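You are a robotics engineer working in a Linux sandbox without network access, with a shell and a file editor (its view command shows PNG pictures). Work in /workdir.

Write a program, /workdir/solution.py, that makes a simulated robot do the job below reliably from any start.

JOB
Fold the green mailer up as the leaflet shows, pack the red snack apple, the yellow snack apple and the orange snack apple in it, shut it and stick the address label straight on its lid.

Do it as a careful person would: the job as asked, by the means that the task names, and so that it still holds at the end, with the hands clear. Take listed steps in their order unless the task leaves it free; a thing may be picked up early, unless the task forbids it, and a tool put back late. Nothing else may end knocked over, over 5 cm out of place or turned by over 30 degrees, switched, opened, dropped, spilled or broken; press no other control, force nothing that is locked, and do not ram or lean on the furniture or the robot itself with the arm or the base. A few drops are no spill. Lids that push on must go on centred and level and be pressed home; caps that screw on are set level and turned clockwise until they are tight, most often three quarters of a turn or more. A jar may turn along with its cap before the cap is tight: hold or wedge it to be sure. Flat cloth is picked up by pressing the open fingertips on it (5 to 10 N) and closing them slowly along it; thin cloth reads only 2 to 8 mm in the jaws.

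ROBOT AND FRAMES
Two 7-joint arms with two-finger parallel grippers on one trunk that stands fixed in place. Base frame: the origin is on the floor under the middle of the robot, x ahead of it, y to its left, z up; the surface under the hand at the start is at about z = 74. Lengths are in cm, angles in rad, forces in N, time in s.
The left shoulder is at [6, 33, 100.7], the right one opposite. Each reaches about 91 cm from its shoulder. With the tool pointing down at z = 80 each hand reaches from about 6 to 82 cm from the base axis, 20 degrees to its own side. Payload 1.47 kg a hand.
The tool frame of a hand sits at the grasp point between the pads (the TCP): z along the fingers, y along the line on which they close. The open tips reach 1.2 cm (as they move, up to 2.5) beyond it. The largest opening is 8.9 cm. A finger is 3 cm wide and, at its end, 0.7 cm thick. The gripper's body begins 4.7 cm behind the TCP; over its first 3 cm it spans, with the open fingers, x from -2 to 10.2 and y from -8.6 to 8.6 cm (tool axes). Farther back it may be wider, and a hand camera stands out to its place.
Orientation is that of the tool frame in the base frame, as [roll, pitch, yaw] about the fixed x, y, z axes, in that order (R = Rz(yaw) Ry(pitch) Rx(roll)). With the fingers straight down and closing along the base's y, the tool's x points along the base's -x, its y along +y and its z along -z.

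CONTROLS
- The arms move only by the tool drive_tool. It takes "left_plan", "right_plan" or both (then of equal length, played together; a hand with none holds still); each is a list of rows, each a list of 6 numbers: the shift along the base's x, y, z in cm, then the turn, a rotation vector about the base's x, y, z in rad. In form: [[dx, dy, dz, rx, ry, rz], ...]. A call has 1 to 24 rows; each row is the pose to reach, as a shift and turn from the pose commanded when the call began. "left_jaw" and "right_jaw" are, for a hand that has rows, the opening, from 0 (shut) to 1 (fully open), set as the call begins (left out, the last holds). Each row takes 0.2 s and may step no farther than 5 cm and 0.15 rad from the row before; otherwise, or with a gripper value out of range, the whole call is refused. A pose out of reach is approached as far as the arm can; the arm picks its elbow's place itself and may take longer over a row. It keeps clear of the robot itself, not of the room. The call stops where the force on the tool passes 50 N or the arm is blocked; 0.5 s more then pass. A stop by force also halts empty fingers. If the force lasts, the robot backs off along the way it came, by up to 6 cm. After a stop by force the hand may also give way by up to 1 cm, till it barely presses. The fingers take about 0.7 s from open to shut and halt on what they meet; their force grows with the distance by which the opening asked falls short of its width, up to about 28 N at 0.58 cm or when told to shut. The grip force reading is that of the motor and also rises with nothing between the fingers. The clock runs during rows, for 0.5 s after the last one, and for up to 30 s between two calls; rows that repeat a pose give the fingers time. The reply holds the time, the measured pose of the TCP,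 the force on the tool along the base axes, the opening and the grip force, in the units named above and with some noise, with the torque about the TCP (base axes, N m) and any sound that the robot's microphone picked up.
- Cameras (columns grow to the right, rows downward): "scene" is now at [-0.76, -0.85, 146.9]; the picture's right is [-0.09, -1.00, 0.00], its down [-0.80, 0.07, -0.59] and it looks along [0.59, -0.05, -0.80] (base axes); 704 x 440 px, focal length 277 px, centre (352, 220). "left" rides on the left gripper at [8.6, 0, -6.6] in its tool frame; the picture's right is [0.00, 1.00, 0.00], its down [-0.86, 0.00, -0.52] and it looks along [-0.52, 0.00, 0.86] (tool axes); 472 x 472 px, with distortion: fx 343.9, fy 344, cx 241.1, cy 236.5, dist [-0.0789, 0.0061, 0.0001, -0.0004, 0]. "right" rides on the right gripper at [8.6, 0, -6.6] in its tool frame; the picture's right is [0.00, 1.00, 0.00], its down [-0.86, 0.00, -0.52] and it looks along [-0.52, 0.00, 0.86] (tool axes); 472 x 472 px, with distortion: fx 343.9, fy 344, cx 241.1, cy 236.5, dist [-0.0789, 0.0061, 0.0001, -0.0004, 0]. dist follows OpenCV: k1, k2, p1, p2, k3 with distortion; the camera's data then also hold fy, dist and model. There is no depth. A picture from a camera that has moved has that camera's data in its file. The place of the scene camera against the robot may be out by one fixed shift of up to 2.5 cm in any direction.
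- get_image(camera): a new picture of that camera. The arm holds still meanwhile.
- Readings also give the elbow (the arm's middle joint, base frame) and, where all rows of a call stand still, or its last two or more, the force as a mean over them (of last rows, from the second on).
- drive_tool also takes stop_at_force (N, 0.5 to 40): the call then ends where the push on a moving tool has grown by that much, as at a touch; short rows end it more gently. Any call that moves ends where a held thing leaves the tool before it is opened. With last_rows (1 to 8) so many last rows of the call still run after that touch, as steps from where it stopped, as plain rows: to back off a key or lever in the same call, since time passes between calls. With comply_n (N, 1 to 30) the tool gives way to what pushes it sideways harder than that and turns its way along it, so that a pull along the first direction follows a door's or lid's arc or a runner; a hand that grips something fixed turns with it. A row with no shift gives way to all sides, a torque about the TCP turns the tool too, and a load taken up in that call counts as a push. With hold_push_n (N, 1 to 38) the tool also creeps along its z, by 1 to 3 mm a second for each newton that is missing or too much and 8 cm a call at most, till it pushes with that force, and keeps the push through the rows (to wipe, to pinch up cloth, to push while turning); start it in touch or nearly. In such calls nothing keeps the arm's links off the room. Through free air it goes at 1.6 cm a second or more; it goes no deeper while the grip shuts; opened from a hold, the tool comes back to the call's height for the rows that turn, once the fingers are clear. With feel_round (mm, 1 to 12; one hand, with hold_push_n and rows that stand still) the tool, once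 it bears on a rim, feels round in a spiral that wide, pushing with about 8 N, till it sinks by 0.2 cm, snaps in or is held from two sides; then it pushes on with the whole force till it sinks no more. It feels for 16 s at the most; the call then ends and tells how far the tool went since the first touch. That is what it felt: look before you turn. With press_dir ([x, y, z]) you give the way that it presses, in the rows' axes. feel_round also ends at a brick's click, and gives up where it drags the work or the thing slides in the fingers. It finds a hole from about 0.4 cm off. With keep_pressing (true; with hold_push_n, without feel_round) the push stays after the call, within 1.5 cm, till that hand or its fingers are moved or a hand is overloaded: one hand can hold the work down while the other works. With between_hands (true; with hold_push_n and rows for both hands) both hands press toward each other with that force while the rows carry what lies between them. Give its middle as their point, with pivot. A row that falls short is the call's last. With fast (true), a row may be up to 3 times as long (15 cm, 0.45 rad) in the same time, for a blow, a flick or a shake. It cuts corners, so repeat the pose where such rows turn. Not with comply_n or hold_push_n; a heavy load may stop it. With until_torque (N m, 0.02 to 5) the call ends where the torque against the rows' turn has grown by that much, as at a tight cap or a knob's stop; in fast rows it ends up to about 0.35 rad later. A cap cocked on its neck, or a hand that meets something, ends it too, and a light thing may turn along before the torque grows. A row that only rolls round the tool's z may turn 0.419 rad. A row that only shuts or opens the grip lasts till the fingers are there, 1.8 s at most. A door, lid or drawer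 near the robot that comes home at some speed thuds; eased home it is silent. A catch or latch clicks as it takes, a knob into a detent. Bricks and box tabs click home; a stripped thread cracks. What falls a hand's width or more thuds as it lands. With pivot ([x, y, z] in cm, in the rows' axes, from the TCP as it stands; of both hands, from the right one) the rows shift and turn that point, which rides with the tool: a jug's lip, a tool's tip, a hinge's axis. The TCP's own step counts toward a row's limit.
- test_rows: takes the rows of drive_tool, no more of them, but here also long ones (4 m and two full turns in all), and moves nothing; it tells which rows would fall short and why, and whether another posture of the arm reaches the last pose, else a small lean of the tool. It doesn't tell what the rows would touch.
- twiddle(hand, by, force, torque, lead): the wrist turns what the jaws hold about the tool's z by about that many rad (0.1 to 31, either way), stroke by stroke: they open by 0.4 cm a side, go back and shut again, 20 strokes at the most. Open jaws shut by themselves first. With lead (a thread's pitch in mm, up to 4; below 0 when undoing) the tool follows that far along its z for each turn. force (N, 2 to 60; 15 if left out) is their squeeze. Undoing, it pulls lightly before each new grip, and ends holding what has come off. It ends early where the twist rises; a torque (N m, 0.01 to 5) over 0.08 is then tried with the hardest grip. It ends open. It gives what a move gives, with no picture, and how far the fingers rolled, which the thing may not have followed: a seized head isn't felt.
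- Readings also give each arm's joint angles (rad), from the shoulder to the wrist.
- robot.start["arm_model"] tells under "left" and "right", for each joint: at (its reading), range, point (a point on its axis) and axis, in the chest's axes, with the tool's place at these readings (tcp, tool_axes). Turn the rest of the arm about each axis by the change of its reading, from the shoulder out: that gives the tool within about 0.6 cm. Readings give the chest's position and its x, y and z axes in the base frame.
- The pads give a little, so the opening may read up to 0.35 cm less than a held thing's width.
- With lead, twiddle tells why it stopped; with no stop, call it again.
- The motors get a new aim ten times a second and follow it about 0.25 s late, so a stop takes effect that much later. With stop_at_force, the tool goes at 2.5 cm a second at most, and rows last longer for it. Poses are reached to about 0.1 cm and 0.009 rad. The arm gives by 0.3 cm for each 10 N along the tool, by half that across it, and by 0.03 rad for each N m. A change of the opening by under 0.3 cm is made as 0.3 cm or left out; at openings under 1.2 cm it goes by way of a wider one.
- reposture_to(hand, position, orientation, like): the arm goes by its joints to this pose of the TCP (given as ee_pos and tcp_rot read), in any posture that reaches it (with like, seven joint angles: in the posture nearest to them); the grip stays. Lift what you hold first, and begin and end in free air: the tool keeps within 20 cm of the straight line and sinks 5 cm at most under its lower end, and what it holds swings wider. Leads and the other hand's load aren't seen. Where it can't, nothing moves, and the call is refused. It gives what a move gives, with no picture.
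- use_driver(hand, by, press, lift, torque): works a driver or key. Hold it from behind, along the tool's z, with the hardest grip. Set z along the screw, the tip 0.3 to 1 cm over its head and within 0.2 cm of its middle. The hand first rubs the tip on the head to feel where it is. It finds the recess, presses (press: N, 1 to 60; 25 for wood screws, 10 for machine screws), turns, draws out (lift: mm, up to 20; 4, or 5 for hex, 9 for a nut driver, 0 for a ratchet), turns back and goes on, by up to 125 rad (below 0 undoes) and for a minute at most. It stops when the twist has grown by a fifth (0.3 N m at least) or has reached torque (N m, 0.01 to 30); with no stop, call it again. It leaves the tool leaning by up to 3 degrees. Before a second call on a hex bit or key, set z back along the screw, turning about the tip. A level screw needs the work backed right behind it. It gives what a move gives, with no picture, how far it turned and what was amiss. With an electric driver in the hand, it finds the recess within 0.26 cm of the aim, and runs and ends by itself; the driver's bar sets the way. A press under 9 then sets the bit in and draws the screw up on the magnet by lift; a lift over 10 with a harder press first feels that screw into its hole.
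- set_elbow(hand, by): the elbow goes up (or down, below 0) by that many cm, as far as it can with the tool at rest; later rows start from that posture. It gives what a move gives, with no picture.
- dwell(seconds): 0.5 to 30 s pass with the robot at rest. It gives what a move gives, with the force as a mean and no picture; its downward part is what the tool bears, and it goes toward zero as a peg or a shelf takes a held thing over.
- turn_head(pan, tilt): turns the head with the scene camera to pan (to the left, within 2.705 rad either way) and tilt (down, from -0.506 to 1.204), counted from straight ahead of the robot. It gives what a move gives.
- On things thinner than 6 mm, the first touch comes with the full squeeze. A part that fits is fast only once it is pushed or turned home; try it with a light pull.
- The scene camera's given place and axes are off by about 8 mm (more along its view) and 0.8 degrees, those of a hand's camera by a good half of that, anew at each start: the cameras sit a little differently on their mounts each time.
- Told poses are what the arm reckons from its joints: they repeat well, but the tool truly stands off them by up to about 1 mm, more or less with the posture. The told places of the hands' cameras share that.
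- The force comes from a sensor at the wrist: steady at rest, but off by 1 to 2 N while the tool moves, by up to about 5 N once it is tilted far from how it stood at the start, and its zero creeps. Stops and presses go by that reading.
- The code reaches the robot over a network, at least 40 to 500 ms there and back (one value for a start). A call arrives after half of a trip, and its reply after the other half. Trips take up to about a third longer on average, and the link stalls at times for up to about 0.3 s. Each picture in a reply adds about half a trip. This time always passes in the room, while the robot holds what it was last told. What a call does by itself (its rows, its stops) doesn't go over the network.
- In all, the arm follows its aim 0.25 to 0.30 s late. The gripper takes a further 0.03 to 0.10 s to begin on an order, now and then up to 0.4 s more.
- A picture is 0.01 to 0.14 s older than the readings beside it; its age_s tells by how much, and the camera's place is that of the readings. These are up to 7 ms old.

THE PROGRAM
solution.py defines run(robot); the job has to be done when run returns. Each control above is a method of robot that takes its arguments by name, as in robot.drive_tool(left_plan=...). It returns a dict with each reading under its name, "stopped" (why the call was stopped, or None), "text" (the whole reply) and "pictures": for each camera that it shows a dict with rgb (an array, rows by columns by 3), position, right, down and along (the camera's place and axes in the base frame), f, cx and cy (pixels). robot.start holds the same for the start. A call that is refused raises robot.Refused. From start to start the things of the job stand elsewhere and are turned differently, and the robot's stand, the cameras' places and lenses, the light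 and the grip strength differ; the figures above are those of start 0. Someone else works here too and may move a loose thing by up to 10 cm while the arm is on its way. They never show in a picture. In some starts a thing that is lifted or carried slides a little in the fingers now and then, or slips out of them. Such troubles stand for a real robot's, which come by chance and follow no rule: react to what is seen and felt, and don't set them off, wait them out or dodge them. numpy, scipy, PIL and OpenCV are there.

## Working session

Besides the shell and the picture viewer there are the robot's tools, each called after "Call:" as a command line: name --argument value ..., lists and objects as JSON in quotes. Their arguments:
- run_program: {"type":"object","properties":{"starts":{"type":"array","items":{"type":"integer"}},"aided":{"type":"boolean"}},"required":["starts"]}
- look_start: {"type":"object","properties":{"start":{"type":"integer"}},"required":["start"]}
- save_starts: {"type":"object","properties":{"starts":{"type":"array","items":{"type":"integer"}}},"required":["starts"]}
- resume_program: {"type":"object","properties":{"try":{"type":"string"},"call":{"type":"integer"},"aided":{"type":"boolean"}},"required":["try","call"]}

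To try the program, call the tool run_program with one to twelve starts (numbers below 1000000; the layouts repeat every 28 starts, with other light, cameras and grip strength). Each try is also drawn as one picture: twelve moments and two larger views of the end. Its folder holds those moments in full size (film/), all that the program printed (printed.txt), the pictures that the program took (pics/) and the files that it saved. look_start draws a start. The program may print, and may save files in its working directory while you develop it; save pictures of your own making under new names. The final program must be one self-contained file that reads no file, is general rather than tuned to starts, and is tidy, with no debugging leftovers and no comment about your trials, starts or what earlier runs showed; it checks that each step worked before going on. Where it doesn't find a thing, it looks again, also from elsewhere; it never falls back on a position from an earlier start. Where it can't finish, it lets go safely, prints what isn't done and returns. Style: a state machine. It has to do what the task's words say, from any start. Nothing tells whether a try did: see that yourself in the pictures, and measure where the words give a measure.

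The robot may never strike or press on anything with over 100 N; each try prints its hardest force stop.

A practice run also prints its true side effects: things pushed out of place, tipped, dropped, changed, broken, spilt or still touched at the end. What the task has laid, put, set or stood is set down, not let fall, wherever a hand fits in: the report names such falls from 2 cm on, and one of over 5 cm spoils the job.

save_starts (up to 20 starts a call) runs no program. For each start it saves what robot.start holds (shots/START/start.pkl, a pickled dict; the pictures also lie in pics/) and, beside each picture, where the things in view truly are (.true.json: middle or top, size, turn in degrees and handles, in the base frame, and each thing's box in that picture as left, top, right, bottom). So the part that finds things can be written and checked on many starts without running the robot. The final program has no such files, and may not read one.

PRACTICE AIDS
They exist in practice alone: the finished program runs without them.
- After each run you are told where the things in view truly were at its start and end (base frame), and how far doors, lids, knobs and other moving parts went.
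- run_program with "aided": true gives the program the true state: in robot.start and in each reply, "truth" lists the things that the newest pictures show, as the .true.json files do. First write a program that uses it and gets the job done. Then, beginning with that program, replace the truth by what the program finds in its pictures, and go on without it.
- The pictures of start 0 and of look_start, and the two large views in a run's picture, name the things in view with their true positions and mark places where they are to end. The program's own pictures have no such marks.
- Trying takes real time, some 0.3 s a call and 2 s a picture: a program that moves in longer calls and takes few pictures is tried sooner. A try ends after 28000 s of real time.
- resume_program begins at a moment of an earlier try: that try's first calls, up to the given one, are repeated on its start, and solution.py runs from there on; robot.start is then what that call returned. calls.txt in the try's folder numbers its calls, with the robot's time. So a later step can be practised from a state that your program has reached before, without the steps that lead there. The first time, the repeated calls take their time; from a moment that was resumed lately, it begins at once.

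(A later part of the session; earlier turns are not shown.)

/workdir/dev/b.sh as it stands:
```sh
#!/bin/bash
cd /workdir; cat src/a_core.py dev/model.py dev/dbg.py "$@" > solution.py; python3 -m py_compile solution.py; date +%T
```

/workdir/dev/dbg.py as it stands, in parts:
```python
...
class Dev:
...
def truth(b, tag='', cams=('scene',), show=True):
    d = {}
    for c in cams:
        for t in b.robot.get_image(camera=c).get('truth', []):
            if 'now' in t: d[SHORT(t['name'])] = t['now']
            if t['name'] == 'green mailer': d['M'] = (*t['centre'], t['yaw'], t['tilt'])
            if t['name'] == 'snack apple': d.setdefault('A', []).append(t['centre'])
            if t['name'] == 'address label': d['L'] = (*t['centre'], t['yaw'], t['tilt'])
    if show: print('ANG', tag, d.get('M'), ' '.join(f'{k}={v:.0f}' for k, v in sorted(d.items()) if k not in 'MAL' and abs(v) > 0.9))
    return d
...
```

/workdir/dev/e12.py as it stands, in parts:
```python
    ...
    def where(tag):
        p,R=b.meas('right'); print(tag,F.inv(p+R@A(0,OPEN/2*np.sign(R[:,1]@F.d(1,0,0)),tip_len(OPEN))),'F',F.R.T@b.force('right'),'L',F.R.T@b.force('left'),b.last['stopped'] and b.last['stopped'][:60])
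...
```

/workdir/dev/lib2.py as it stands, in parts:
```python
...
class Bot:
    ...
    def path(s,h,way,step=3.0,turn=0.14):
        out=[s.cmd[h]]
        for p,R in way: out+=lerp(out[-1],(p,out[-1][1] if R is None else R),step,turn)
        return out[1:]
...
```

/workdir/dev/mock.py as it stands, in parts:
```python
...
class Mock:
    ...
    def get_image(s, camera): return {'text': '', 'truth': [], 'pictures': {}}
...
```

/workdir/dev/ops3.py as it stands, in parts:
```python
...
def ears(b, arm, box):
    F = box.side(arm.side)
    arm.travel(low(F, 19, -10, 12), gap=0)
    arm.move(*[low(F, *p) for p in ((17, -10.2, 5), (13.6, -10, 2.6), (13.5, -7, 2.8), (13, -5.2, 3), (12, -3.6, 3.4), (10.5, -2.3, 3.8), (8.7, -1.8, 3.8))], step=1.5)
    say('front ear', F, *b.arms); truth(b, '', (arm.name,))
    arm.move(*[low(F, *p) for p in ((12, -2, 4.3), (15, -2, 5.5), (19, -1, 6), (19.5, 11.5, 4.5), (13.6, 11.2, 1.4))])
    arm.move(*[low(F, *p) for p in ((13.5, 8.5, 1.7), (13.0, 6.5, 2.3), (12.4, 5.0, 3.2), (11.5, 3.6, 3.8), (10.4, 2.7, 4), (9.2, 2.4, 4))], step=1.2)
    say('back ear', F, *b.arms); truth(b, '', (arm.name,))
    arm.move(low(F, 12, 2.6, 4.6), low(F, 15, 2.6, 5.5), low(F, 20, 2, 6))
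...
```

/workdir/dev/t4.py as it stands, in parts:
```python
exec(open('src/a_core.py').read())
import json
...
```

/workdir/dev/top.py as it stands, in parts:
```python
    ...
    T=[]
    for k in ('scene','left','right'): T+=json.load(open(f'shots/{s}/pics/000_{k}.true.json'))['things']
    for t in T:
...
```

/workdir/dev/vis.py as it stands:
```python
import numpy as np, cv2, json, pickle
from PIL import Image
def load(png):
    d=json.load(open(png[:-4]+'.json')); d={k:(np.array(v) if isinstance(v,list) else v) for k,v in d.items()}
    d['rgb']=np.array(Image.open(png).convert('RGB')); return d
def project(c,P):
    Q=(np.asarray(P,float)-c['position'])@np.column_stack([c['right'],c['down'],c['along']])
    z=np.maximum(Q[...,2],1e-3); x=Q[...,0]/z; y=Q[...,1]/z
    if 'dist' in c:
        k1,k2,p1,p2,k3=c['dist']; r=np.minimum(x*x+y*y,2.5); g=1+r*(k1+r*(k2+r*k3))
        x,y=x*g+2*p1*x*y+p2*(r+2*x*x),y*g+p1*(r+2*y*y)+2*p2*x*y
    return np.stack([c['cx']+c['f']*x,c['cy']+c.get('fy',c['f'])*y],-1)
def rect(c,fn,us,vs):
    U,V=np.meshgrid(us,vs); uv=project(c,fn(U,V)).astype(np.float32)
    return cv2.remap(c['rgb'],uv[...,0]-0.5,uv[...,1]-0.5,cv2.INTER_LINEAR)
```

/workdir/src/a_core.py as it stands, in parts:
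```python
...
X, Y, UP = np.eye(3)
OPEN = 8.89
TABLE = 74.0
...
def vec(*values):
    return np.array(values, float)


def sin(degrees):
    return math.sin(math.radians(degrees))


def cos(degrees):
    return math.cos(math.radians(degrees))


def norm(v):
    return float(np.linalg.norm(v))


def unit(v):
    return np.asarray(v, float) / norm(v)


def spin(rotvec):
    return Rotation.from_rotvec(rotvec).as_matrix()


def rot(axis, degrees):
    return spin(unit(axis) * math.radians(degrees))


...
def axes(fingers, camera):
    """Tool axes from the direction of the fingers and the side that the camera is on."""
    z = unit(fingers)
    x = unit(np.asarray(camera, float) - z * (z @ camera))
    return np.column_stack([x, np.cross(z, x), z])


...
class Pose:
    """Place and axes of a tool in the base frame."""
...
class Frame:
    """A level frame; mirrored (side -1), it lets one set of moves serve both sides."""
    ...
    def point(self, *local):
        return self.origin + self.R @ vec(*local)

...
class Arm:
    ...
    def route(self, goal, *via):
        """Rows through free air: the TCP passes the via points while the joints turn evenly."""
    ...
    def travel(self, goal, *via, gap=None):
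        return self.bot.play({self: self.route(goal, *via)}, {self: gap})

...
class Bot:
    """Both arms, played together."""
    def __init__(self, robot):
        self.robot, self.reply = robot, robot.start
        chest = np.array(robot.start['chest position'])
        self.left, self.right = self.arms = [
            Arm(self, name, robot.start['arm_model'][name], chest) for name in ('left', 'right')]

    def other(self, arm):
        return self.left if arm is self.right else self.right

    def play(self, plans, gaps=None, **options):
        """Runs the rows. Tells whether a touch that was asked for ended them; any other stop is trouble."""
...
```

View /workdir/dev/m.png

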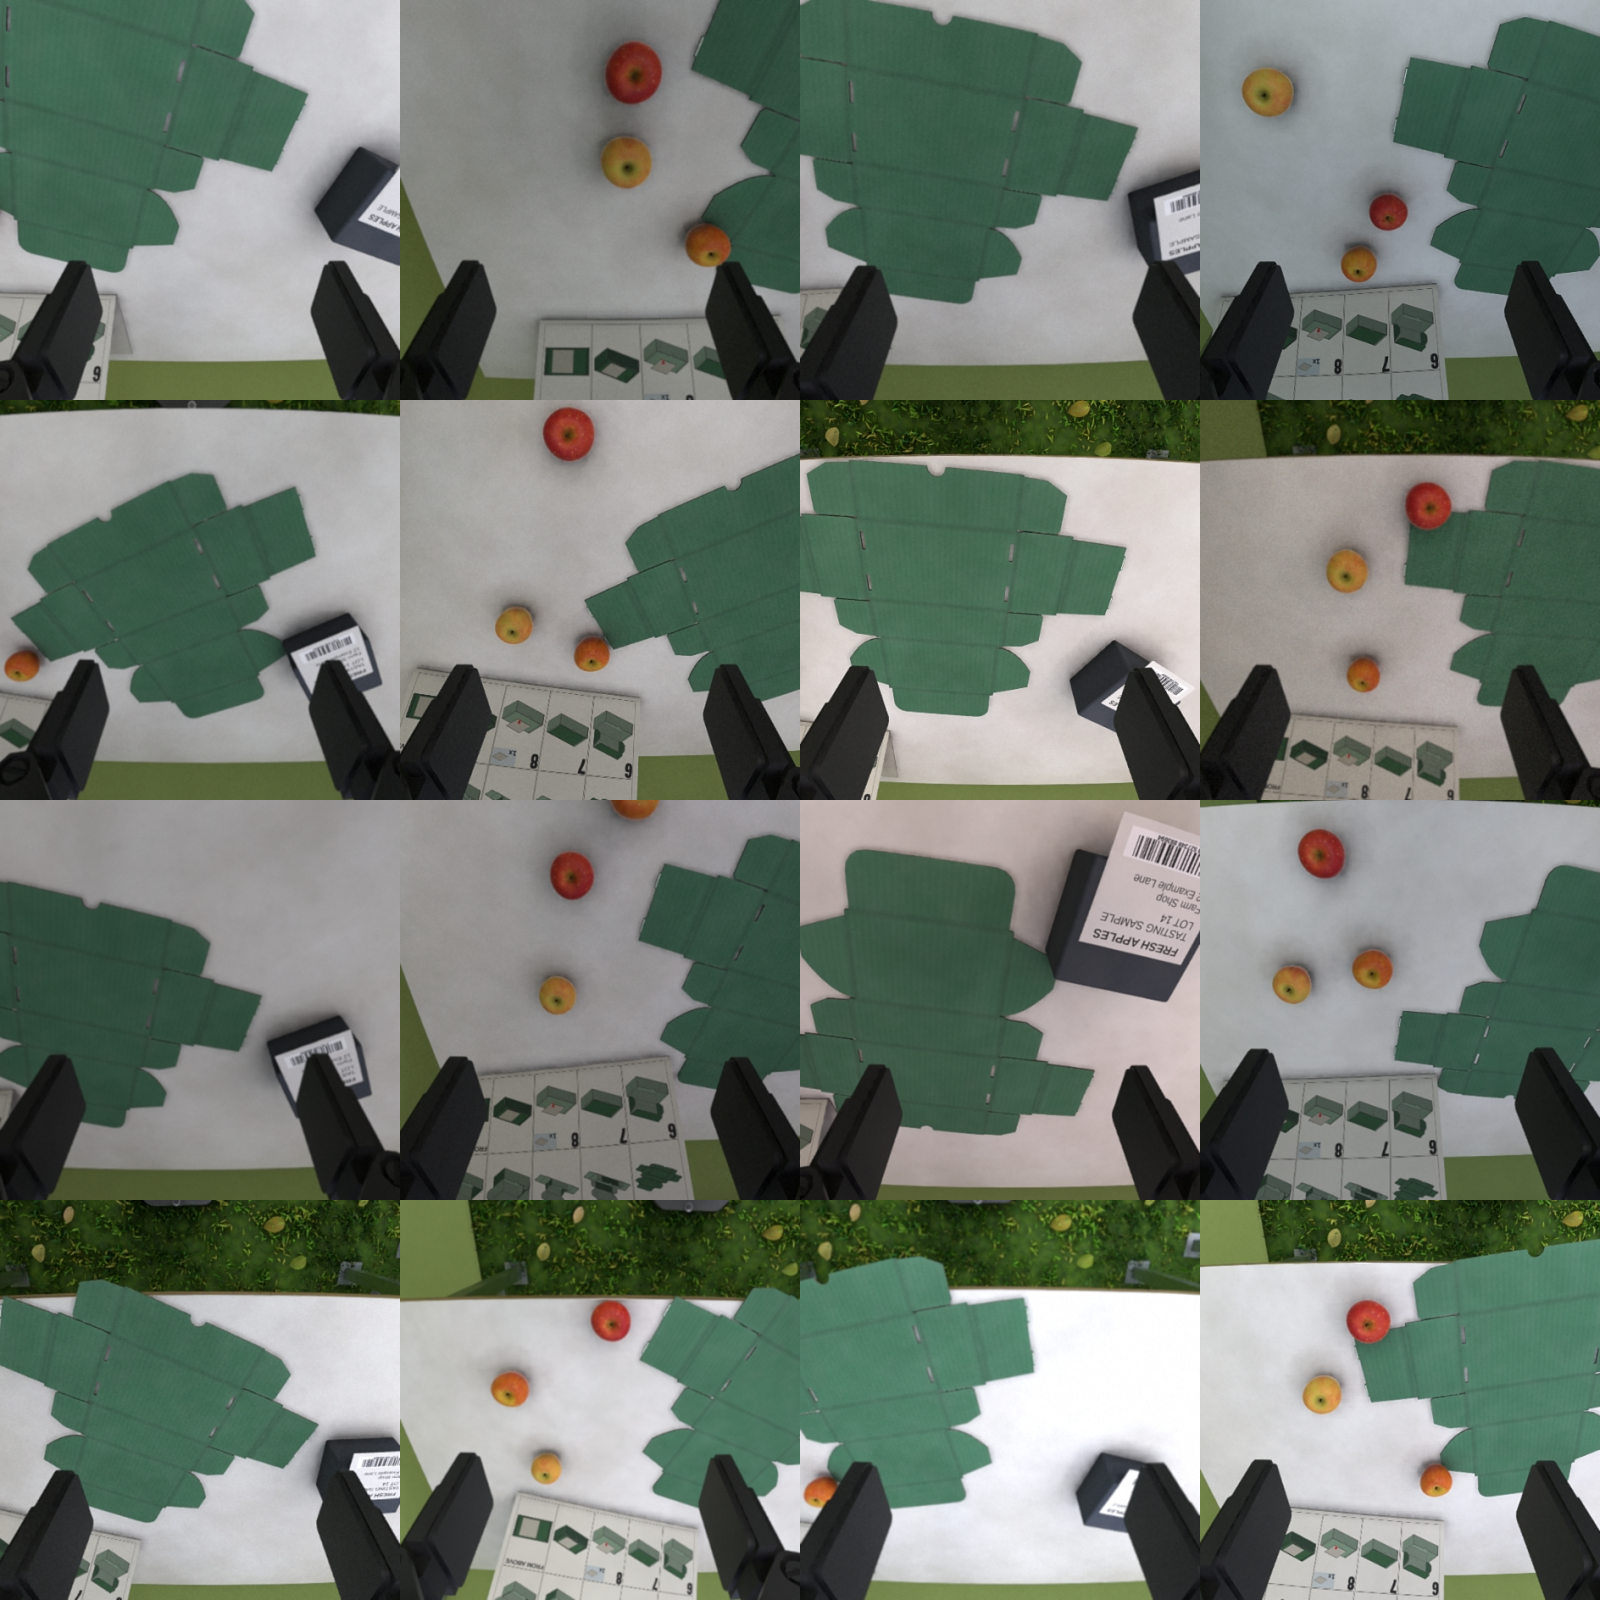

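```bash
cd /workdir; cat > src/b_sight.py <<'E'


# ---------------------------------------------------------------- seeing

class View:
    """One picture with its camera, and the kinds of colour in it."""

    def __init__(self, camera, picture):
        self.camera = camera
        self.position = np.array(picture['position'], float)
        self.axes = np.column_stack([picture[key] for key in ('right', 'down', 'along')])
        self.focal = vec(picture['f'], picture.get('fy', picture['f']))
        self.centre = vec(picture['cx'], picture['cy']) - 0.5
        self.dist = np.array(picture.get('dist', np.zeros(5)), float)
        rgb = cv2.GaussianBlur(np.asarray(picture['rgb'], np.float32), (0, 0), 0.7) + 4
        self.shape = rgb.shape[:2]
        lowest = rgb.min(axis=2)
        grey = lowest > 0.72 * rgb.max(axis=2)
        white = np.median(rgb[grey & (lowest >= np.percentile(lowest[grey], 60))], axis=0)
        red, green, blue = np.moveaxis(rgb / white, 2, 0)
        low, high = np.minimum(np.minimum(red, green), blue), np.maximum(np.maximum(red, green), blue)
        self.level = red
        self.colours = {
            'card': (green > 1.22 * red) & (blue > 0.58 * green) & (blue < 1.03 * green) & (green > 0.09),
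            'pale': (low > 0.45) & (low > 0.76 * high),
            'dark': (high < 0.55) & (green < 1.22 * red) & (blue > 0.9 * green) & (red < 1.25 * green),
            'fruit': (red > 1.55 * blue) & (red > 1.1 * green) & (red > 0.3)}

    def place(self, mounts):
        """The camera's place and axes, corrected for how it sits on its mount."""
        error = np.array([mounts[self.camera, i] for i in range(6)])
        return self.position + self.axes @ error[:3], self.axes @ spin(error[3:])

    def project(self, points, mounts):
        position, R = self.place(mounts)
        local = (points - position) @ R
        flat = local[..., :2] / np.maximum(local[..., 2:], 0.5)
        r = np.minimum((flat ** 2).sum(axis=-1, keepdims=True), 2.0)
        k1, k2, _, _, k3 = self.dist
        return self.centre + self.focal * flat * (1 + r * (k1 + r * (k2 + r * k3)))

    def rays(self, pixels, mounts):
        position, R = self.place(mounts)
        flat = cv2.undistortPoints(((pixels - self.centre) / self.focal).reshape(-1, 1, 2), np.eye(3),
                                   self.dist * vec(1, 1, 0, 0, 1)).reshape(-1, 2)
        rays = np.c_[flat, np.ones(len(flat))] @ R.T
        return position, rays / np.linalg.norm(rays, axis=1, keepdims=True)

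    def chart(self, colour, points, mounts):
        """Whether each of a grid of points shows that colour."""
        return sample(self.colours[colour], self.project(points, mounts)) > 0.5


def sample(image, pixels):
    pixels = np.clip(pixels, -9, 9999).astype(np.float32)
    return cv2.remap(image.astype(np.float32), pixels[..., 0], pixels[..., 1], cv2.INTER_LINEAR)


def grid(xs, ys, z):
    x, y = np.meshgrid(xs, ys, indexing='ij')
    return np.stack([x, y, np.full(x.shape, float(z))], axis=-1)


def mirrored(half):
    return half + [(-x, y) for x, y in half[::-1]]


def rectangle(x0, x1, y0, y1):
    return [(x0, y0), (x1, y0), (x1, y1), (x0, y1)]


class Sheet:
    """Flat panels joined by hinges. A state gives its x, y and yaw and each hinge's angle."""

    def __init__(self, panels, height, thickness, colour):
        self.panels, self.height, self.thickness, self.colour = panels, height, thickness, colour
        self.corners, self.rims = [], []
        for _, _, _, outline in panels.values():
            corners = np.c_[outline, np.zeros(len(outline))]
            rims = []
            for start, end in zip(corners, np.roll(corners, -1, axis=0)):
                count = max(1, round(norm(end - start) / 0.8))
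                rims += [(start + (end - start) * (i + 0.5) / count, unit(end - start)) for i in range(count)]
            self.corners.append(corners)
            self.rims.append(np.array(rims))

    def frames(self, state):
        frames = {None: (rot(UP, state['yaw']), vec(state['x'], state['y'], state.get('z', self.height)))}
        for name, (parent, hinge, outward, _) in self.panels.items():
            R, shift = frames[parent]
            turn, hinge = rot(np.cross(outward, UP), state.get(name, 0)), vec(*hinge, 0)
            frames[name] = R @ turn, shift + R @ (hinge - turn @ hinge)
        return [frames[name] for name in self.panels]

    def rim(self, state):
        """Points along the panels' edges on both faces, and the edges' directions."""
        frames = self.frames(state)
        points = np.concatenate([rims[:, 0] @ R.T + shift + self.thickness / 2 * vec(-1, 1)[:, None, None] * R[:, 2]
                                 for (R, shift), rims in zip(frames, self.rims)], axis=1)
        return points, np.concatenate([rims[:, 1] @ R.T for (R, _), rims in zip(frames, self.rims)])

    def silhouette(self, state, view):
        mask = np.zeros(view.shape, np.uint8)
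        for (R, shift), corners in zip(self.frames(state), self.corners):
            slab = corners @ R.T + shift + self.thickness / 2 * vec(-1, 1)[:, None, None] * R[:, 2]
            pixels = np.clip(view.project(slab.reshape(-1, 3), state), -2000, 2000)
            cv2.fillConvexPoly(mask, cv2.convexHull((pixels * 8).round().astype(np.int32)), 1, shift=3)
        return mask > 0

    def edges(self, state, view, background, reach):
        """Looks across the silhouette for the sheet's edge. Gives which rim points were met and where."""
        faces, directions = self.rim(state)
        pixels = view.project(faces, state)
        along = view.project(faces[0] + 0.1 * directions, state) - pixels[0]
        across = along[:, ::-1] * vec(1, -1) / (np.linalg.norm(along, axis=1, keepdims=True) + 1e-9)
        normals, index = np.r_[across, -across], np.tile(np.arange(len(across)), 2)
        face = (((pixels[1] - pixels[0])[index] * normals).sum(axis=1) > 0).astype(int)
        start = pixels[face, index]
        covered = sample(self.silhouette(state, view), start[:, None] + normals[:, None] * vec(-2, 2, 4, 6)[:, None])
        keep = (covered[:, 0] > 0.5) & (covered[:, 1:].max(axis=1) < 0.3)
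        if not keep.any():
            return np.zeros(0, int), np.zeros(0, int), np.zeros((0, 2)), np.zeros((0, 2))
        face, index, start, normals = face[keep], index[keep], start[keep], normals[keep]
        offsets = np.arange(-reach - 3, reach + 3.1, 0.5)
        lines = start[:, None] + normals[:, None] * offsets[:, None]
        level = sample(view.level, lines)
        valid = (sample(view.colours[self.colour], lines)[:, :-12] > 0.6) & (
            sample(view.colours[background], lines)[:, 12:] > 0.6)
        slope = np.abs(level[:, 7:-5] - level[:, 5:-7])
        best = (slope * valid / (1 + (offsets[6:-6] / (1.5 * reach)) ** 2)).argmax(axis=1)
        rows, near = np.arange(len(best))[:, None], np.clip(best[:, None] + np.arange(-2, 3), 0, slope.shape[1] - 1)
        weights = slope[rows, near] ** 3 + 1e-12
        found = start + normals * ((offsets[6:-6][near] * weights).sum(axis=1) / weights.sum(axis=1))[:, None]
        met = (valid & (slope > 0.04))[rows[:, 0], best]
        return face[met], index[met], found[met], normals[met]

    def fit(self, state, spreads, views, background='pale', reaches=(14, 8, 4, 3)):
        """Adjusts the values named in spreads to the pictures. Also tells how many rim points agree."""
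        names, scale = list(spreads), np.array(list(spreads.values()), float)
        first, change = np.array([state[name] for name in names], float), np.zeros(len(names))

        def adjusted(change):
            return {**state, **dict(zip(names, first + change * scale))}

        def misses(change):
            trial = adjusted(change)
            faces = self.rim(trial)[0]
            return np.concatenate([((view.project(faces[face, index], trial) - found) * normals).sum(axis=1)
                                   for view, (face, index, found, normals) in zip(views, edges)])

        for reach in reaches:
            edges = [self.edges(adjusted(change), view, background, reach) for view in views]
            miss = misses(change)
            slopes = np.column_stack([misses(change + 0.01 * step) - miss for step in np.eye(len(names))]) / 0.01
            step = np.zeros(len(names))
            for width in np.geomspace(reach, reach / 4, 6):
                weights = 0.3 / (1 + ((miss + slopes @ step) / width) ** 2) ** 2
                step = -np.linalg.solve(slopes.T * weights @ slopes + np.eye(len(names)),
                                        slopes.T * weights @ miss + change)
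            change = change + step
        return adjusted(change), int((np.abs(misses(change)) < 1.5).sum())

    def mismatch(self, state, views, background='pale'):
        """The share of the sheet's colour and its silhouette that do not cover each other."""
        wrong = total = 0
        for view in views:
            drawn, seen = self.silhouette(state, view), view.colours[self.colour]
            wrong += (drawn & view.colours[background]).sum() + (seen & ~drawn).sum()
            total += seen.sum()
        return wrong / max(total, 1)


def mailer_panels():
    """The die-cut blank (X along the box, Y toward its lid): parent, hinge point, way outward, outline."""
    panels = {
        'base': (None, (0, 0), X, rectangle(-10.33, 10.33, -5.9, 5.9)),
        'front': ('base', (0, -5.9), -Y, rectangle(-10, 10, -12.8, -5.9)),
        'back': ('base', (0, 5.9), Y, rectangle(-10, 10, 5.9, 12.78)),
        'lid': ('back', (0, 12.78), Y, rectangle(-9.2, 9.2, 12.78, 24.27)),
        'tuck': ('lid', (0, 24.27), Y, mirrored([(8.7, 24.27), (8.7, 28.6), (8.4, 29.6), (7.7, 30.3), (6.7, 30.6)]))}
    ear = [(10, 6.1), (15.5, 6.3), (15.5, 10.9), (13.1, 12.3), (10, 12.5)]
    wing = [(9.2, 12.98), (11.5, 13.58), (13.7, 15.18), (15.2, 17.68), (15.2, 21.48), (9.2, 23.58)]
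    for side in (1, -1):
        for name, parent, hinge, outline in (
                ('outer', 'base', 10.33, rectangle(10.33, 17.23, -5.95, 5.95)),
                ('top', ('outer', side), 17.23, rectangle(17.23, 17.91, -5.95, 5.95)),
                ('inner', ('top', side), 17.91, [(17.91, -5.6), (24.55, -5.25), (24.55, 5.25), (17.91, 5.6)]),
                ('front ear', 'front', 10, [(x, -y) for x, y in ear]),
                ('back ear', 'back', 10, ear),
                ('wing', 'lid', 9.2, wing)):
            panels[name, side] = (parent, (side * hinge, 0), side * X, [(side * x, y) for x, y in outline])
    return panels


MAILER = Sheet(mailer_panels(), TABLE + 0.15, 0.3, 'card')
FEEDER_TOP = 7.5
LABEL = Sheet({'held': (None, (0, 0), X, rectangle(-5, -1.67, -5, -1.67)),
               'droop': ('held', (0, -1.67), Y, rectangle(-5, -1.67, -1.67, 5)),
               'sag': ('droop', (-1.67, 0), X, rectangle(-1.67, 5, -5, 5))}, TABLE + FEEDER_TOP, 0.02, 'pale')
APPLE = 2.65


def best_match(picture, pattern_at):
    """Slides and turns a pattern over a chart. Gives the score, the cell and the angle of the best place."""
    best = (-np.inf, None, None)
    for yaw in range(-180, 180, 4):
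        scores = cv2.filter2D(picture.astype(np.float32), -1, pattern_at(yaw), borderType=cv2.BORDER_CONSTANT)
        if scores.max() > best[0]:
            best = (scores.max(), np.unravel_index(scores.argmax(), scores.shape), yaw)
    return best


def stamp(outlines, yaw, half, cell):
    """Outlines turned by yaw and drawn about the middle of a small chart."""
    size = round(half / cell)
    chart = np.zeros((2 * size + 1, 2 * size + 1), np.uint8)
    for outline in outlines:
        cells = np.array(outline)[:, :2] @ rot(UP, yaw)[:2, :2].T / cell + size
        cv2.fillPoly(chart, [(cells[:, ::-1] * 8).round().astype(np.int32)], 1, shift=3)
    return chart.astype(np.float32)


def spot_blank(view, mounts):
    """The rough place of the flat blank anywhere on the table, or None."""
    points = grid(np.arange(10, 110), np.arange(-70, 60), TABLE)
    chart = view.chart('card', points, mounts) - 0.5 * view.chart('pale', points, mounts)
    score, cell, yaw = best_match(chart, lambda yaw: stamp(MAILER.corners, yaw, 33, 1))
    return {'x': points[cell][0], 'y': points[cell][1], 'yaw': yaw} if score > 500 else None


def spot_label(view, mounts):
    """The rough place of the label on its dark feeder, or None."""
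    points = grid(np.arange(22, 95, 0.5), np.arange(-25, 70, 0.5), TABLE + FEEDER_TOP)
    dark, pale = view.chart('dark', points, mounts), view.chart('pale', points, mounts)

    def pattern(yaw):
        paper = stamp([rectangle(-4.6, 4.6, -5, 4.6)], yaw, 12, 0.5)
        block = stamp([rectangle(-5.8, 5.8, -1.5, 8)], yaw, 12, 0.5) * (
            1 - stamp([rectangle(-4.9, 4.9, -5, 5)], yaw, 12, 0.5))
        return block / block.sum() - paper / paper.sum()

    score, cell, yaw = best_match(dark.astype(float) - pale, pattern)
    return {'x': points[cell][0], 'y': points[cell][1], 'yaw': yaw} if score > 0.9 else None


def spot_apples(view, mounts):
    """The middles of the apples that stand on the table, from their round outlines."""
    mask = cv2.morphologyEx(view.colours['fruit'].astype(np.uint8), cv2.MORPH_OPEN, np.ones((3, 3), np.uint8))
    height, apples = TABLE + APPLE, []
    for contour in cv2.findContours(mask, cv2.RETR_EXTERNAL, cv2.CHAIN_APPROX_NONE)[0]:
        blob = cv2.drawContours(np.zeros_like(mask), [contour], 0, 1, -1)
        depth = cv2.distanceTransform(np.pad(blob, 1), cv2.DIST_L2, 5)[1:-1, 1:-1]
        eye, rim = view.rays(contour[:, 0].astype(float), mounts)
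        while depth.max() > 4:
            row, column = np.unravel_index(depth.argmax(), depth.shape)
            ray = view.rays(vec(column, row), mounts)[1][0]
            distance = (height - eye[2]) / min(ray[2], -0.05)
            radius = APPLE * view.focal[0] / distance
            if not 0.5 * radius < depth.max() < 1.5 * radius:
                break
            cv2.circle(depth, (int(column), int(row)), round(1.25 * radius), 0, -1)
            fit = least_squares(lambda xy: np.linalg.norm(np.cross(rim, vec(*xy, height) - eye), axis=1) - APPLE,
                                (eye + distance * ray)[:2], loss='cauchy', f_scale=0.25)
            if (np.abs(fit.fun) < 0.45).sum() > 2.2 * radius and 20 < fit.x[0] < 100 and abs(fit.x[1]) < 75:
                apples.append(fit.x)
    return apples
E
cat > dev/see.py <<'E'
import sys, json, time, glob; sys.path.insert(0, 'dev')
import vis
from PIL import Image
exec(open('src/a_core.py').read() + open('src/b_sight.py').read())
np.set_printoptions(precision=2, suppress=True, linewidth=170)
CAMS = ('scene', 'left', 'right')
M0 = {(c, i): 0.0 for c in CAMS for i in range(6)}
def V(png): return View(png[:-4].split('_')[-1], vis.load(png))
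def things(s):
    T = {}
    for k in CAMS:
        for t in json.load(open(f'shots/{s}/pics/000_{k}.true.json'))['things']:
            if t['name'] == 'snack apple': T.setdefault('A', set()).add(tuple(t['centre']))
            elif 'centre' in t: T[t['name']] = (*t['centre'][:2], t.get('yaw'))
    return T
def classes(v):
    im = np.zeros((*v.shape, 3), np.uint8)
    for k, c in (('card', (0, 200, 0)), ('pale', (255, 255, 255)), ('dark', (0, 0, 200)), ('fruit', (255, 0, 0))): im[v.colours[k]] = c
    return im
def overlay(png, sheet, state, bg='pale', k=1):
    v = V(png); im = cv2.resize(vis.load(png)['rgb'], None, fx=k, fy=k, interpolation=cv2.INTER_CUBIC)
    for (R, sh), c in zip(sheet.frames(state), sheet.corners):
        cv2.polylines(im, [((v.project(c @ R.T + sh, state) + .5) * k * 8 - 4).round().astype(np.int32)], True, (255, 255, 0), 1, cv2.LINE_AA, 3)
    for p in sheet.edges(state, v, bg, 3)[2]: cv2.circle(im, tuple(((p + .5) * k).astype(int).tolist()), 1, (255, 0, 255), -1)
    return im
def show(ims, cols, size=None):
    h = max(i.shape[0] for i in ims); w = max(i.shape[1] for i in ims)
    ims = [np.pad(i, ((0, h - i.shape[0]), (0, w - i.shape[1]), (0, 0))) for i in ims]; ims += [ims[0] * 0] * (-len(ims) % cols)
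    im = np.vstack([np.hstack(ims[i:i + cols]) for i in range(0, len(ims), cols)])
    if size: im = cv2.resize(im, None, fx=size, fy=size, interpolation=cv2.INTER_AREA)
    Image.fromarray(im).save('dev/m.png')
E
cat > dev/t1.py <<'E'
exec(open('dev/see.py').read())
ims=[]
for s in range(28):
    v = V(f'shots/{s}/pics/000_scene.png'); T = things(s); t=time.time()
    b = spot_blank(v, M0); l = spot_label(v, M0); a = spot_apples(v, M0)
    d = lambda b, t: None if b is None else np.array([b['x']-t[0], b['y']-t[1], (b['yaw']-t[2]+180)%360-180])
    print(s, d(b, T['green mailer']), d(l, T['address label']), len(a), [round(min(norm(p-np.array(q[:2])) for q in T['A']),1) for p in a], round(time.time()-t,2))
    if s in (0,2,6,12,18,26): ims.append(classes(v))
show(ims, 2)
E
python3 dev/t1.py
```

```text
0 [-2.1  2.2 -1. ] [ -0.5   1.4 -92. ] 3 [2.6, 2.7, 2.5] 0.24
1 [2.  2.7 0. ] [  0.5   2.2 -84. ] 3 [2.5, 2.7, 3.2] 0.23
2 [ 0.3 -3.4 -2. ] [ 0.2 -4.2 -2. ] 3 [3.1, 3.6, 3.8] 0.23
3 [-3.  -1.7 -2. ] [ -1.7  -1.8 -88. ] 3 [2.8, 2.8, 2.9] 0.23
4 [-2.2  2.4  3. ] [ -3.2   2.4 -85. ] 3 [2.7, 3.1, 3.1] 0.24
5 [-2.  -0.6  0. ] [  4.7 -13.5 136. ] 3 [2.0, 2.5, 2.2] 0.34
6 [-0.9 -0.4  1. ] [-0.9 -1.1  1. ] 3 [0.9, 0.2, 0.5] 0.24
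7 [0.6 1.4 1. ] [  0.2   0.3 -86. ] 3 [1.8, 1.8, 1.6] 0.24
8 [-2.8  0.2 -1. ] [-11.1 -12.8  80. ] 3 [2.2, 2.4, 2.5] 0.26
9 [-2.5  1.2 -2. ] [ -2.7   2.3 -38. ] 3 [3.1, 3.1, 2.9] 0.25
10 [-2.5  1.5  2. ] [ -3.6  -0.1 -87. ] 3 [2.1, 1.9, 2.2] 0.25
11 [ 0.9  0.6 -2. ] [ 0.8  0.2 -3. ] 3 [0.1, 0.5, 1.0] 0.23
12 [1.4 1.4 1. ] [   1.     2.6 -179. ] 3 [1.3, 1.4, 1.5] 0.23
13 [-1.3 -2.1  0. ] [-0.2 -2.5  3. ] 3 [2.3, 2.5, 2.6] 0.23
14 [-0.5 -2.   0. ] [-0.4 -2.3  1. ] 3 [2.0, 2.0, 2.4] 0.25
15 [ 0.7 -1.6 -1. ] [  0.7  -1.7 -90. ] 3 [2.8, 2.8, 2.9] 0.26
16 [-0.4 -0.1 -1. ] [-1.3 -1.1  0. ] 3 [0.9, 1.0, 1.1] 0.24
17 [ 0.7 -2.7  1. ] [ 1.8 -2.9 -4. ] 3 [2.7, 3.0, 3.3] 0.24
18 [ 1.  -1.6 -2. ] [ 0.7 -1.5 -2. ] 8 [99.4, 99.4, 99.4, 99.4, 99.4, 1.9, 1.6, 1.9] 0.3
19 [ 0.2 -0.8 -1. ] [ 0.5 -0.8 -3. ] 6 [1.4, 1.2, 1.2, 99.4, 95.1, 95.1] 0.34
20 [-1.2  0.2  1. ] [-0.2 -0.2  2. ] 4 [1.3, 1.6, 1.1, 99.0] 0.28
21 [0.6 0.9 1. ] [  0.8   0.6 -85. ] 3 [2.0, 1.8, 1.9] 0.25
22 [ 1.4  3.  -1. ] [1.1 2.1 2. ] 3 [2.8, 2.8, 2.9] 0.24
23 [-0.6 -2.5 -1. ] [  0.3  -2.  -92. ] 3 [2.3, 2.8, 2.9] 0.23
24 [ 1.3  1.2 -2. ] [ 2.4  1.  -1. ] 3 [1.8, 2.1, 2.0] 0.23
25 [-1.9  1.2 -1. ] [ -0.9   0.5 -89. ] 3 [2.6, 2.4, 2.3] 0.24
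26 [-0.5  2.9  0. ] [  0.8 -11.9 107. ] 5 [3.5, 3.8, 3.9, 98.6, 98.6] 0.34
27 [-2.3 -1.5  2. ] [ -3.   -2.3 -85. ] 3 [2.6, 2.4, 2.2] 0.24
```

View /workdir/dev/m.png

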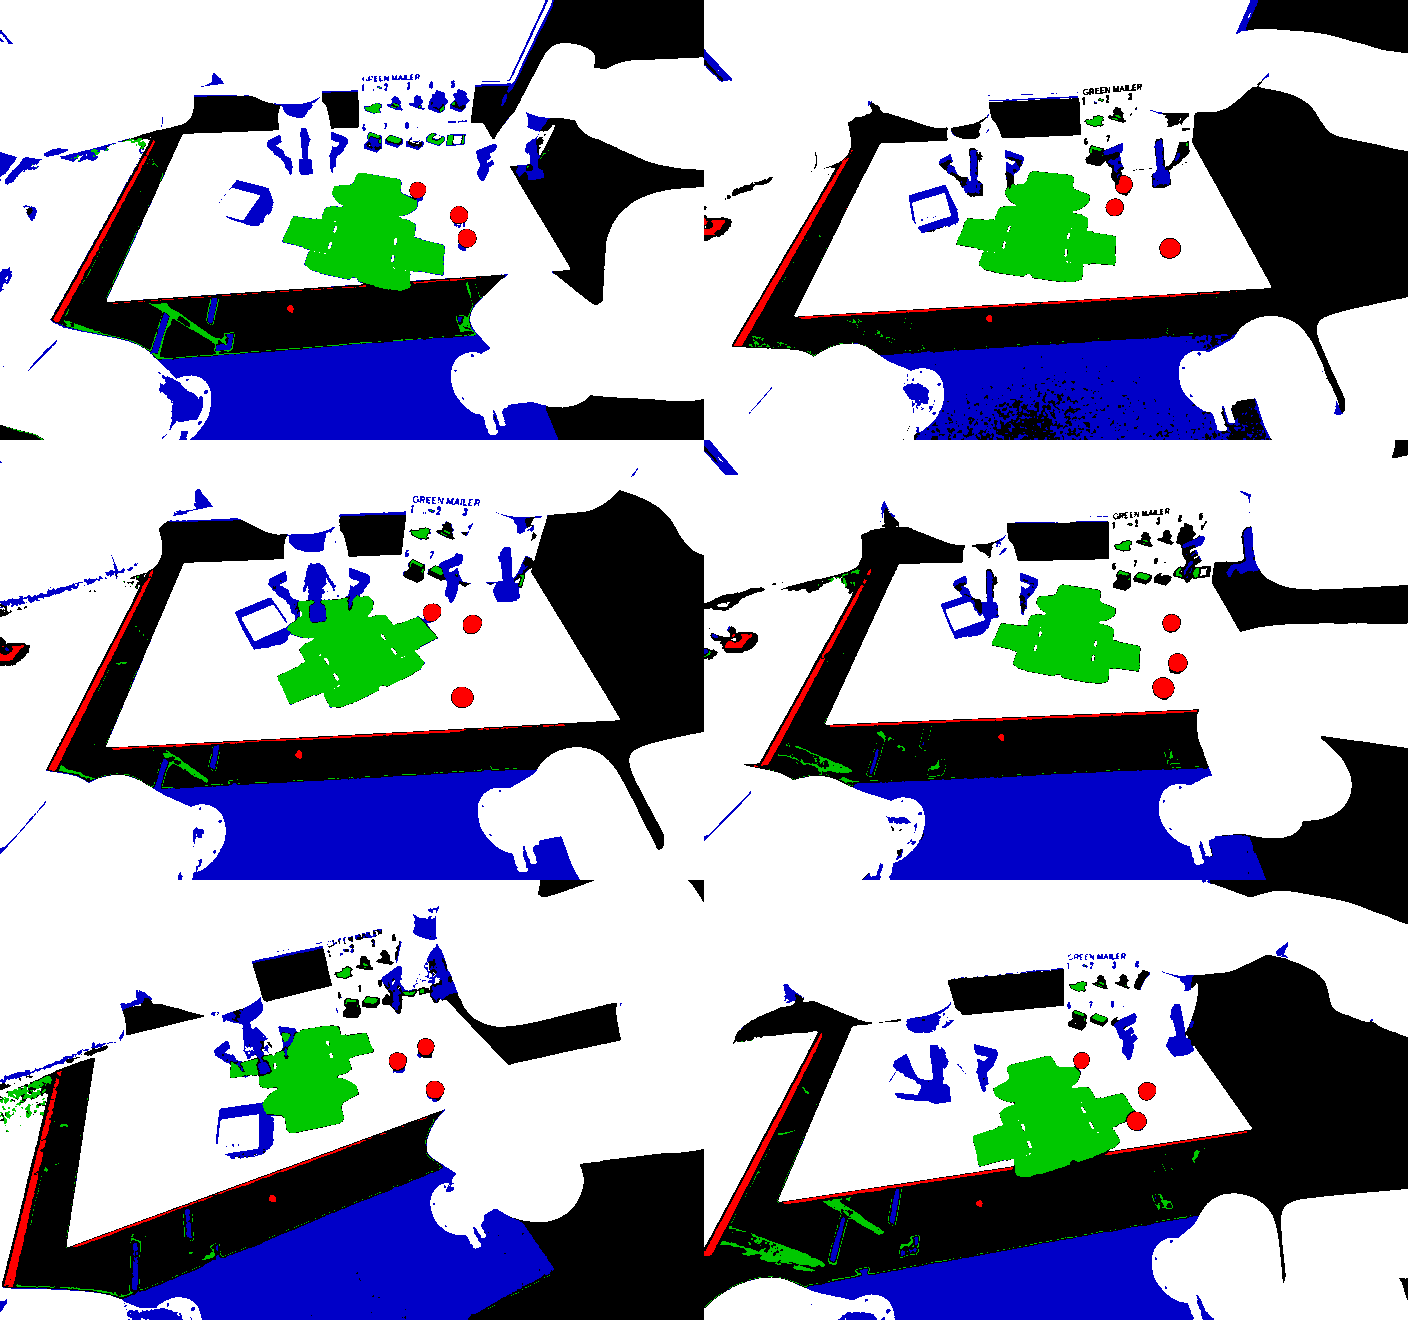

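```bash
cd /workdir; python3 - <<'E'
s=open('src/b_sight.py').read()
s=s.replace('''APPLE = 2.65
''','''FEEDER = Sheet({'block': (None, (0, 0), X, rectangle(-6, 6, -2, 8.3))}, TABLE + 3.7, 7.4, 'dark')
APPLE = 2.65
''')
s=s.replace('''    return {'x': points[cell][0], 'y': points[cell][1], 'yaw': yaw} if score > 0.9 else None
''','''    trials = [LABEL.fit({**mounts, 'x': points[cell][0], 'y': points[cell][1], 'yaw': (yaw + turn) % 360 - 180},
                        {'x': 1, 'y': 1, 'yaw': 6}, [view], 'dark', (6, 4, 3))[0] for turn in (0, 90, 180, 270)]

    def likeness(state):
        block = FEEDER.silhouette(state, view) & ~LABEL.silhouette(state, view)
        return view.colours['dark'][block].sum() - view.colours['pale'][block].sum()

    return place_of(max(trials, key=likeness)) if score > 0.9 else None
''')
s=s.replace('''def best_match(''','''def place_of(state):
    return {key: state[key] for key in ('x', 'y', 'yaw')}


def best_match(''')
s=s.replace("if not 0.5 * radius <","if not 0.65 * radius <")
open('src/b_sight.py','w').write(s)
E
python3 dev/t1.py | cut -c1-110
cat > dev/r.py <<'E'
def run(robot):
    b = Bot(Dev(robot)); L, R = b.arms
    state = {(c, i): 0.0 for c in ('scene', 'left', 'right') for i in range(6)}
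    view = lambda c: View(c, robot.get_image(camera=c)['pictures'][c])
    aside = lambda a: Pose((24, -42 * a.side, 104), axes(-UP, a.side * Y - 0.5 * X))
    b.play({a: a.route(aside(a)) for a in b.arms}, {a: 0 for a in b.arms})
    views = [view('scene')]
    state.update(spot_blank(views[0], state)); print(place_of(state), spot_label(views[0], state), spot_apples(views[0], state))
    mid = Frame(state['x'], state['y'], state['yaw']).point(0, 6, 0)
    for a in b.arms:
        for az, h in ((205, 27), (320, 20), (80, 27)):
            c = vec(cos(az), -a.side * sin(az), 0)
            a.travel(Pose(mid + h * UP + 9 * c - 4 * a.side * Y, axes(-UP, c)), gap=OPEN); views.append(view(a.name))
        a.travel(aside(a))
E
sed -i 's#cat src/a_core.py dev#cat src/a_core.py src/b_sight.py dev#' dev/b.sh; dev/b.sh dev/r.py
```

```text
0 [-2.1  2.2 -1. ] [-0.58  1.68 -1.76] 3 [2.6, 2.7, 2.5] 0.26
1 [2.  2.7 0. ] [0.82 2.35 1.34] 3 [2.5, 2.7, 3.2] 0.26
2 [ 0.3 -3.4 -2. ] [ 0.25 -4.29 -0.58] 3 [3.1, 3.6, 3.8] 0.25
3 [-3.  -1.7 -2. ] [-1.74 -1.43 -0.52] 3 [2.8, 2.8, 2.9] 0.25
4 [-2.2  2.4  3. ] [-3.    2.48  0.97] 3 [2.7, 3.1, 3.1] 0.27
5 [-2.  -0.6  0. ] [  4.58 -13.22 133.78] 3 [2.0, 2.5, 2.2] 0.27
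6 [-0.9 -0.4  1. ] [-1.03 -1.29  0.9 ] 3 [0.9, 0.2, 0.5] 0.25
7 [0.6 1.4 1. ] [0.31 0.6  0.39] 3 [1.8, 1.8, 1.6] 0.25
8 [-2.8  0.2 -1. ] [-11.47 -13.18  80.14] 3 [2.2, 2.4, 2.5] 0.26
9 [-2.5  1.2 -2. ] [ -2.79   2.55 -38.51] 3 [3.1, 3.1, 2.9] 0.27
10 [-2.5  1.5  2. ] [-3.21 -0.33  0.78] 3 [2.1, 1.9, 2.2] 0.27
11 [ 0.9  0.6 -2. ] [ 0.54  0.23 -1.05] 3 [0.1, 0.5, 1.0] 0.26
12 [1.4 1.4 1. ] [0.89 2.54 0.41] 3 [1.3, 1.4, 1.5] 0.25
13 [-1.3 -2.1  0. ] [-0.32 -2.16 -0.11] 3 [2.3, 2.5, 2.6] 0.26
14 [-0.5 -2.   0. ] [-0.81 -2.1  -0.05] 3 [2.0, 2.0, 2.4] 0.27
15 [ 0.7 -1.6 -1. ] [ 0.51 -1.7   0.21] 3 [2.8, 2.8, 2.9] 0.27
16 [-0.4 -0.1 -1. ] [-1.37 -1.08  0.28] 3 [0.9, 1.0, 1.1] 0.27
17 [ 0.7 -2.7  1. ] [ 1.74 -2.91 -1.05] 3 [2.7, 3.0, 3.3] 0.26
18 [ 1.  -1.6 -2. ] [ 0.59 -1.41 -0.4 ] 3 [1.9, 1.6, 1.9] 0.25
19 [ 0.2 -0.8 -1. ] [ 0.24 -0.96 -0.62] 3 [1.4, 1.2, 1.2] 0.26
20 [-1.2  0.2  1. ] [-0.53  0.02  0.04] 3 [1.3, 1.6, 1.1] 0.25
21 [0.6 0.9 1. ] [0.38 1.01 1.81] 3 [2.0, 1.8, 1.9] 0.28
22 [ 1.4  3.  -1. ] [0.98 2.25 1.23] 3 [2.8, 2.8, 2.9] 0.25
23 [-0.6 -2.5 -1. ] [ 0.37 -2.07 -0.59] 3 [2.3, 2.8, 2.9] 0.25
24 [ 1.3  1.2 -2. ] [2.15 0.82 0.1 ] 3 [1.8, 2.1, 2.0] 0.25
25 [-1.9  1.2 -1. ] [-1.06  0.96 -0.12] 3 [2.6, 2.4, 2.3] 0.26
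26 [-0.5  2.9  0. ] [  0.84 -12.18 105.6 ] 3 [3.5, 3.8, 3.9] 0.28
27 [-2.3 -1.5  2. ] [-2.65 -2.36  1.21] 3 [2.6, 2.4, 2.2] 0.27
13:04:56
```

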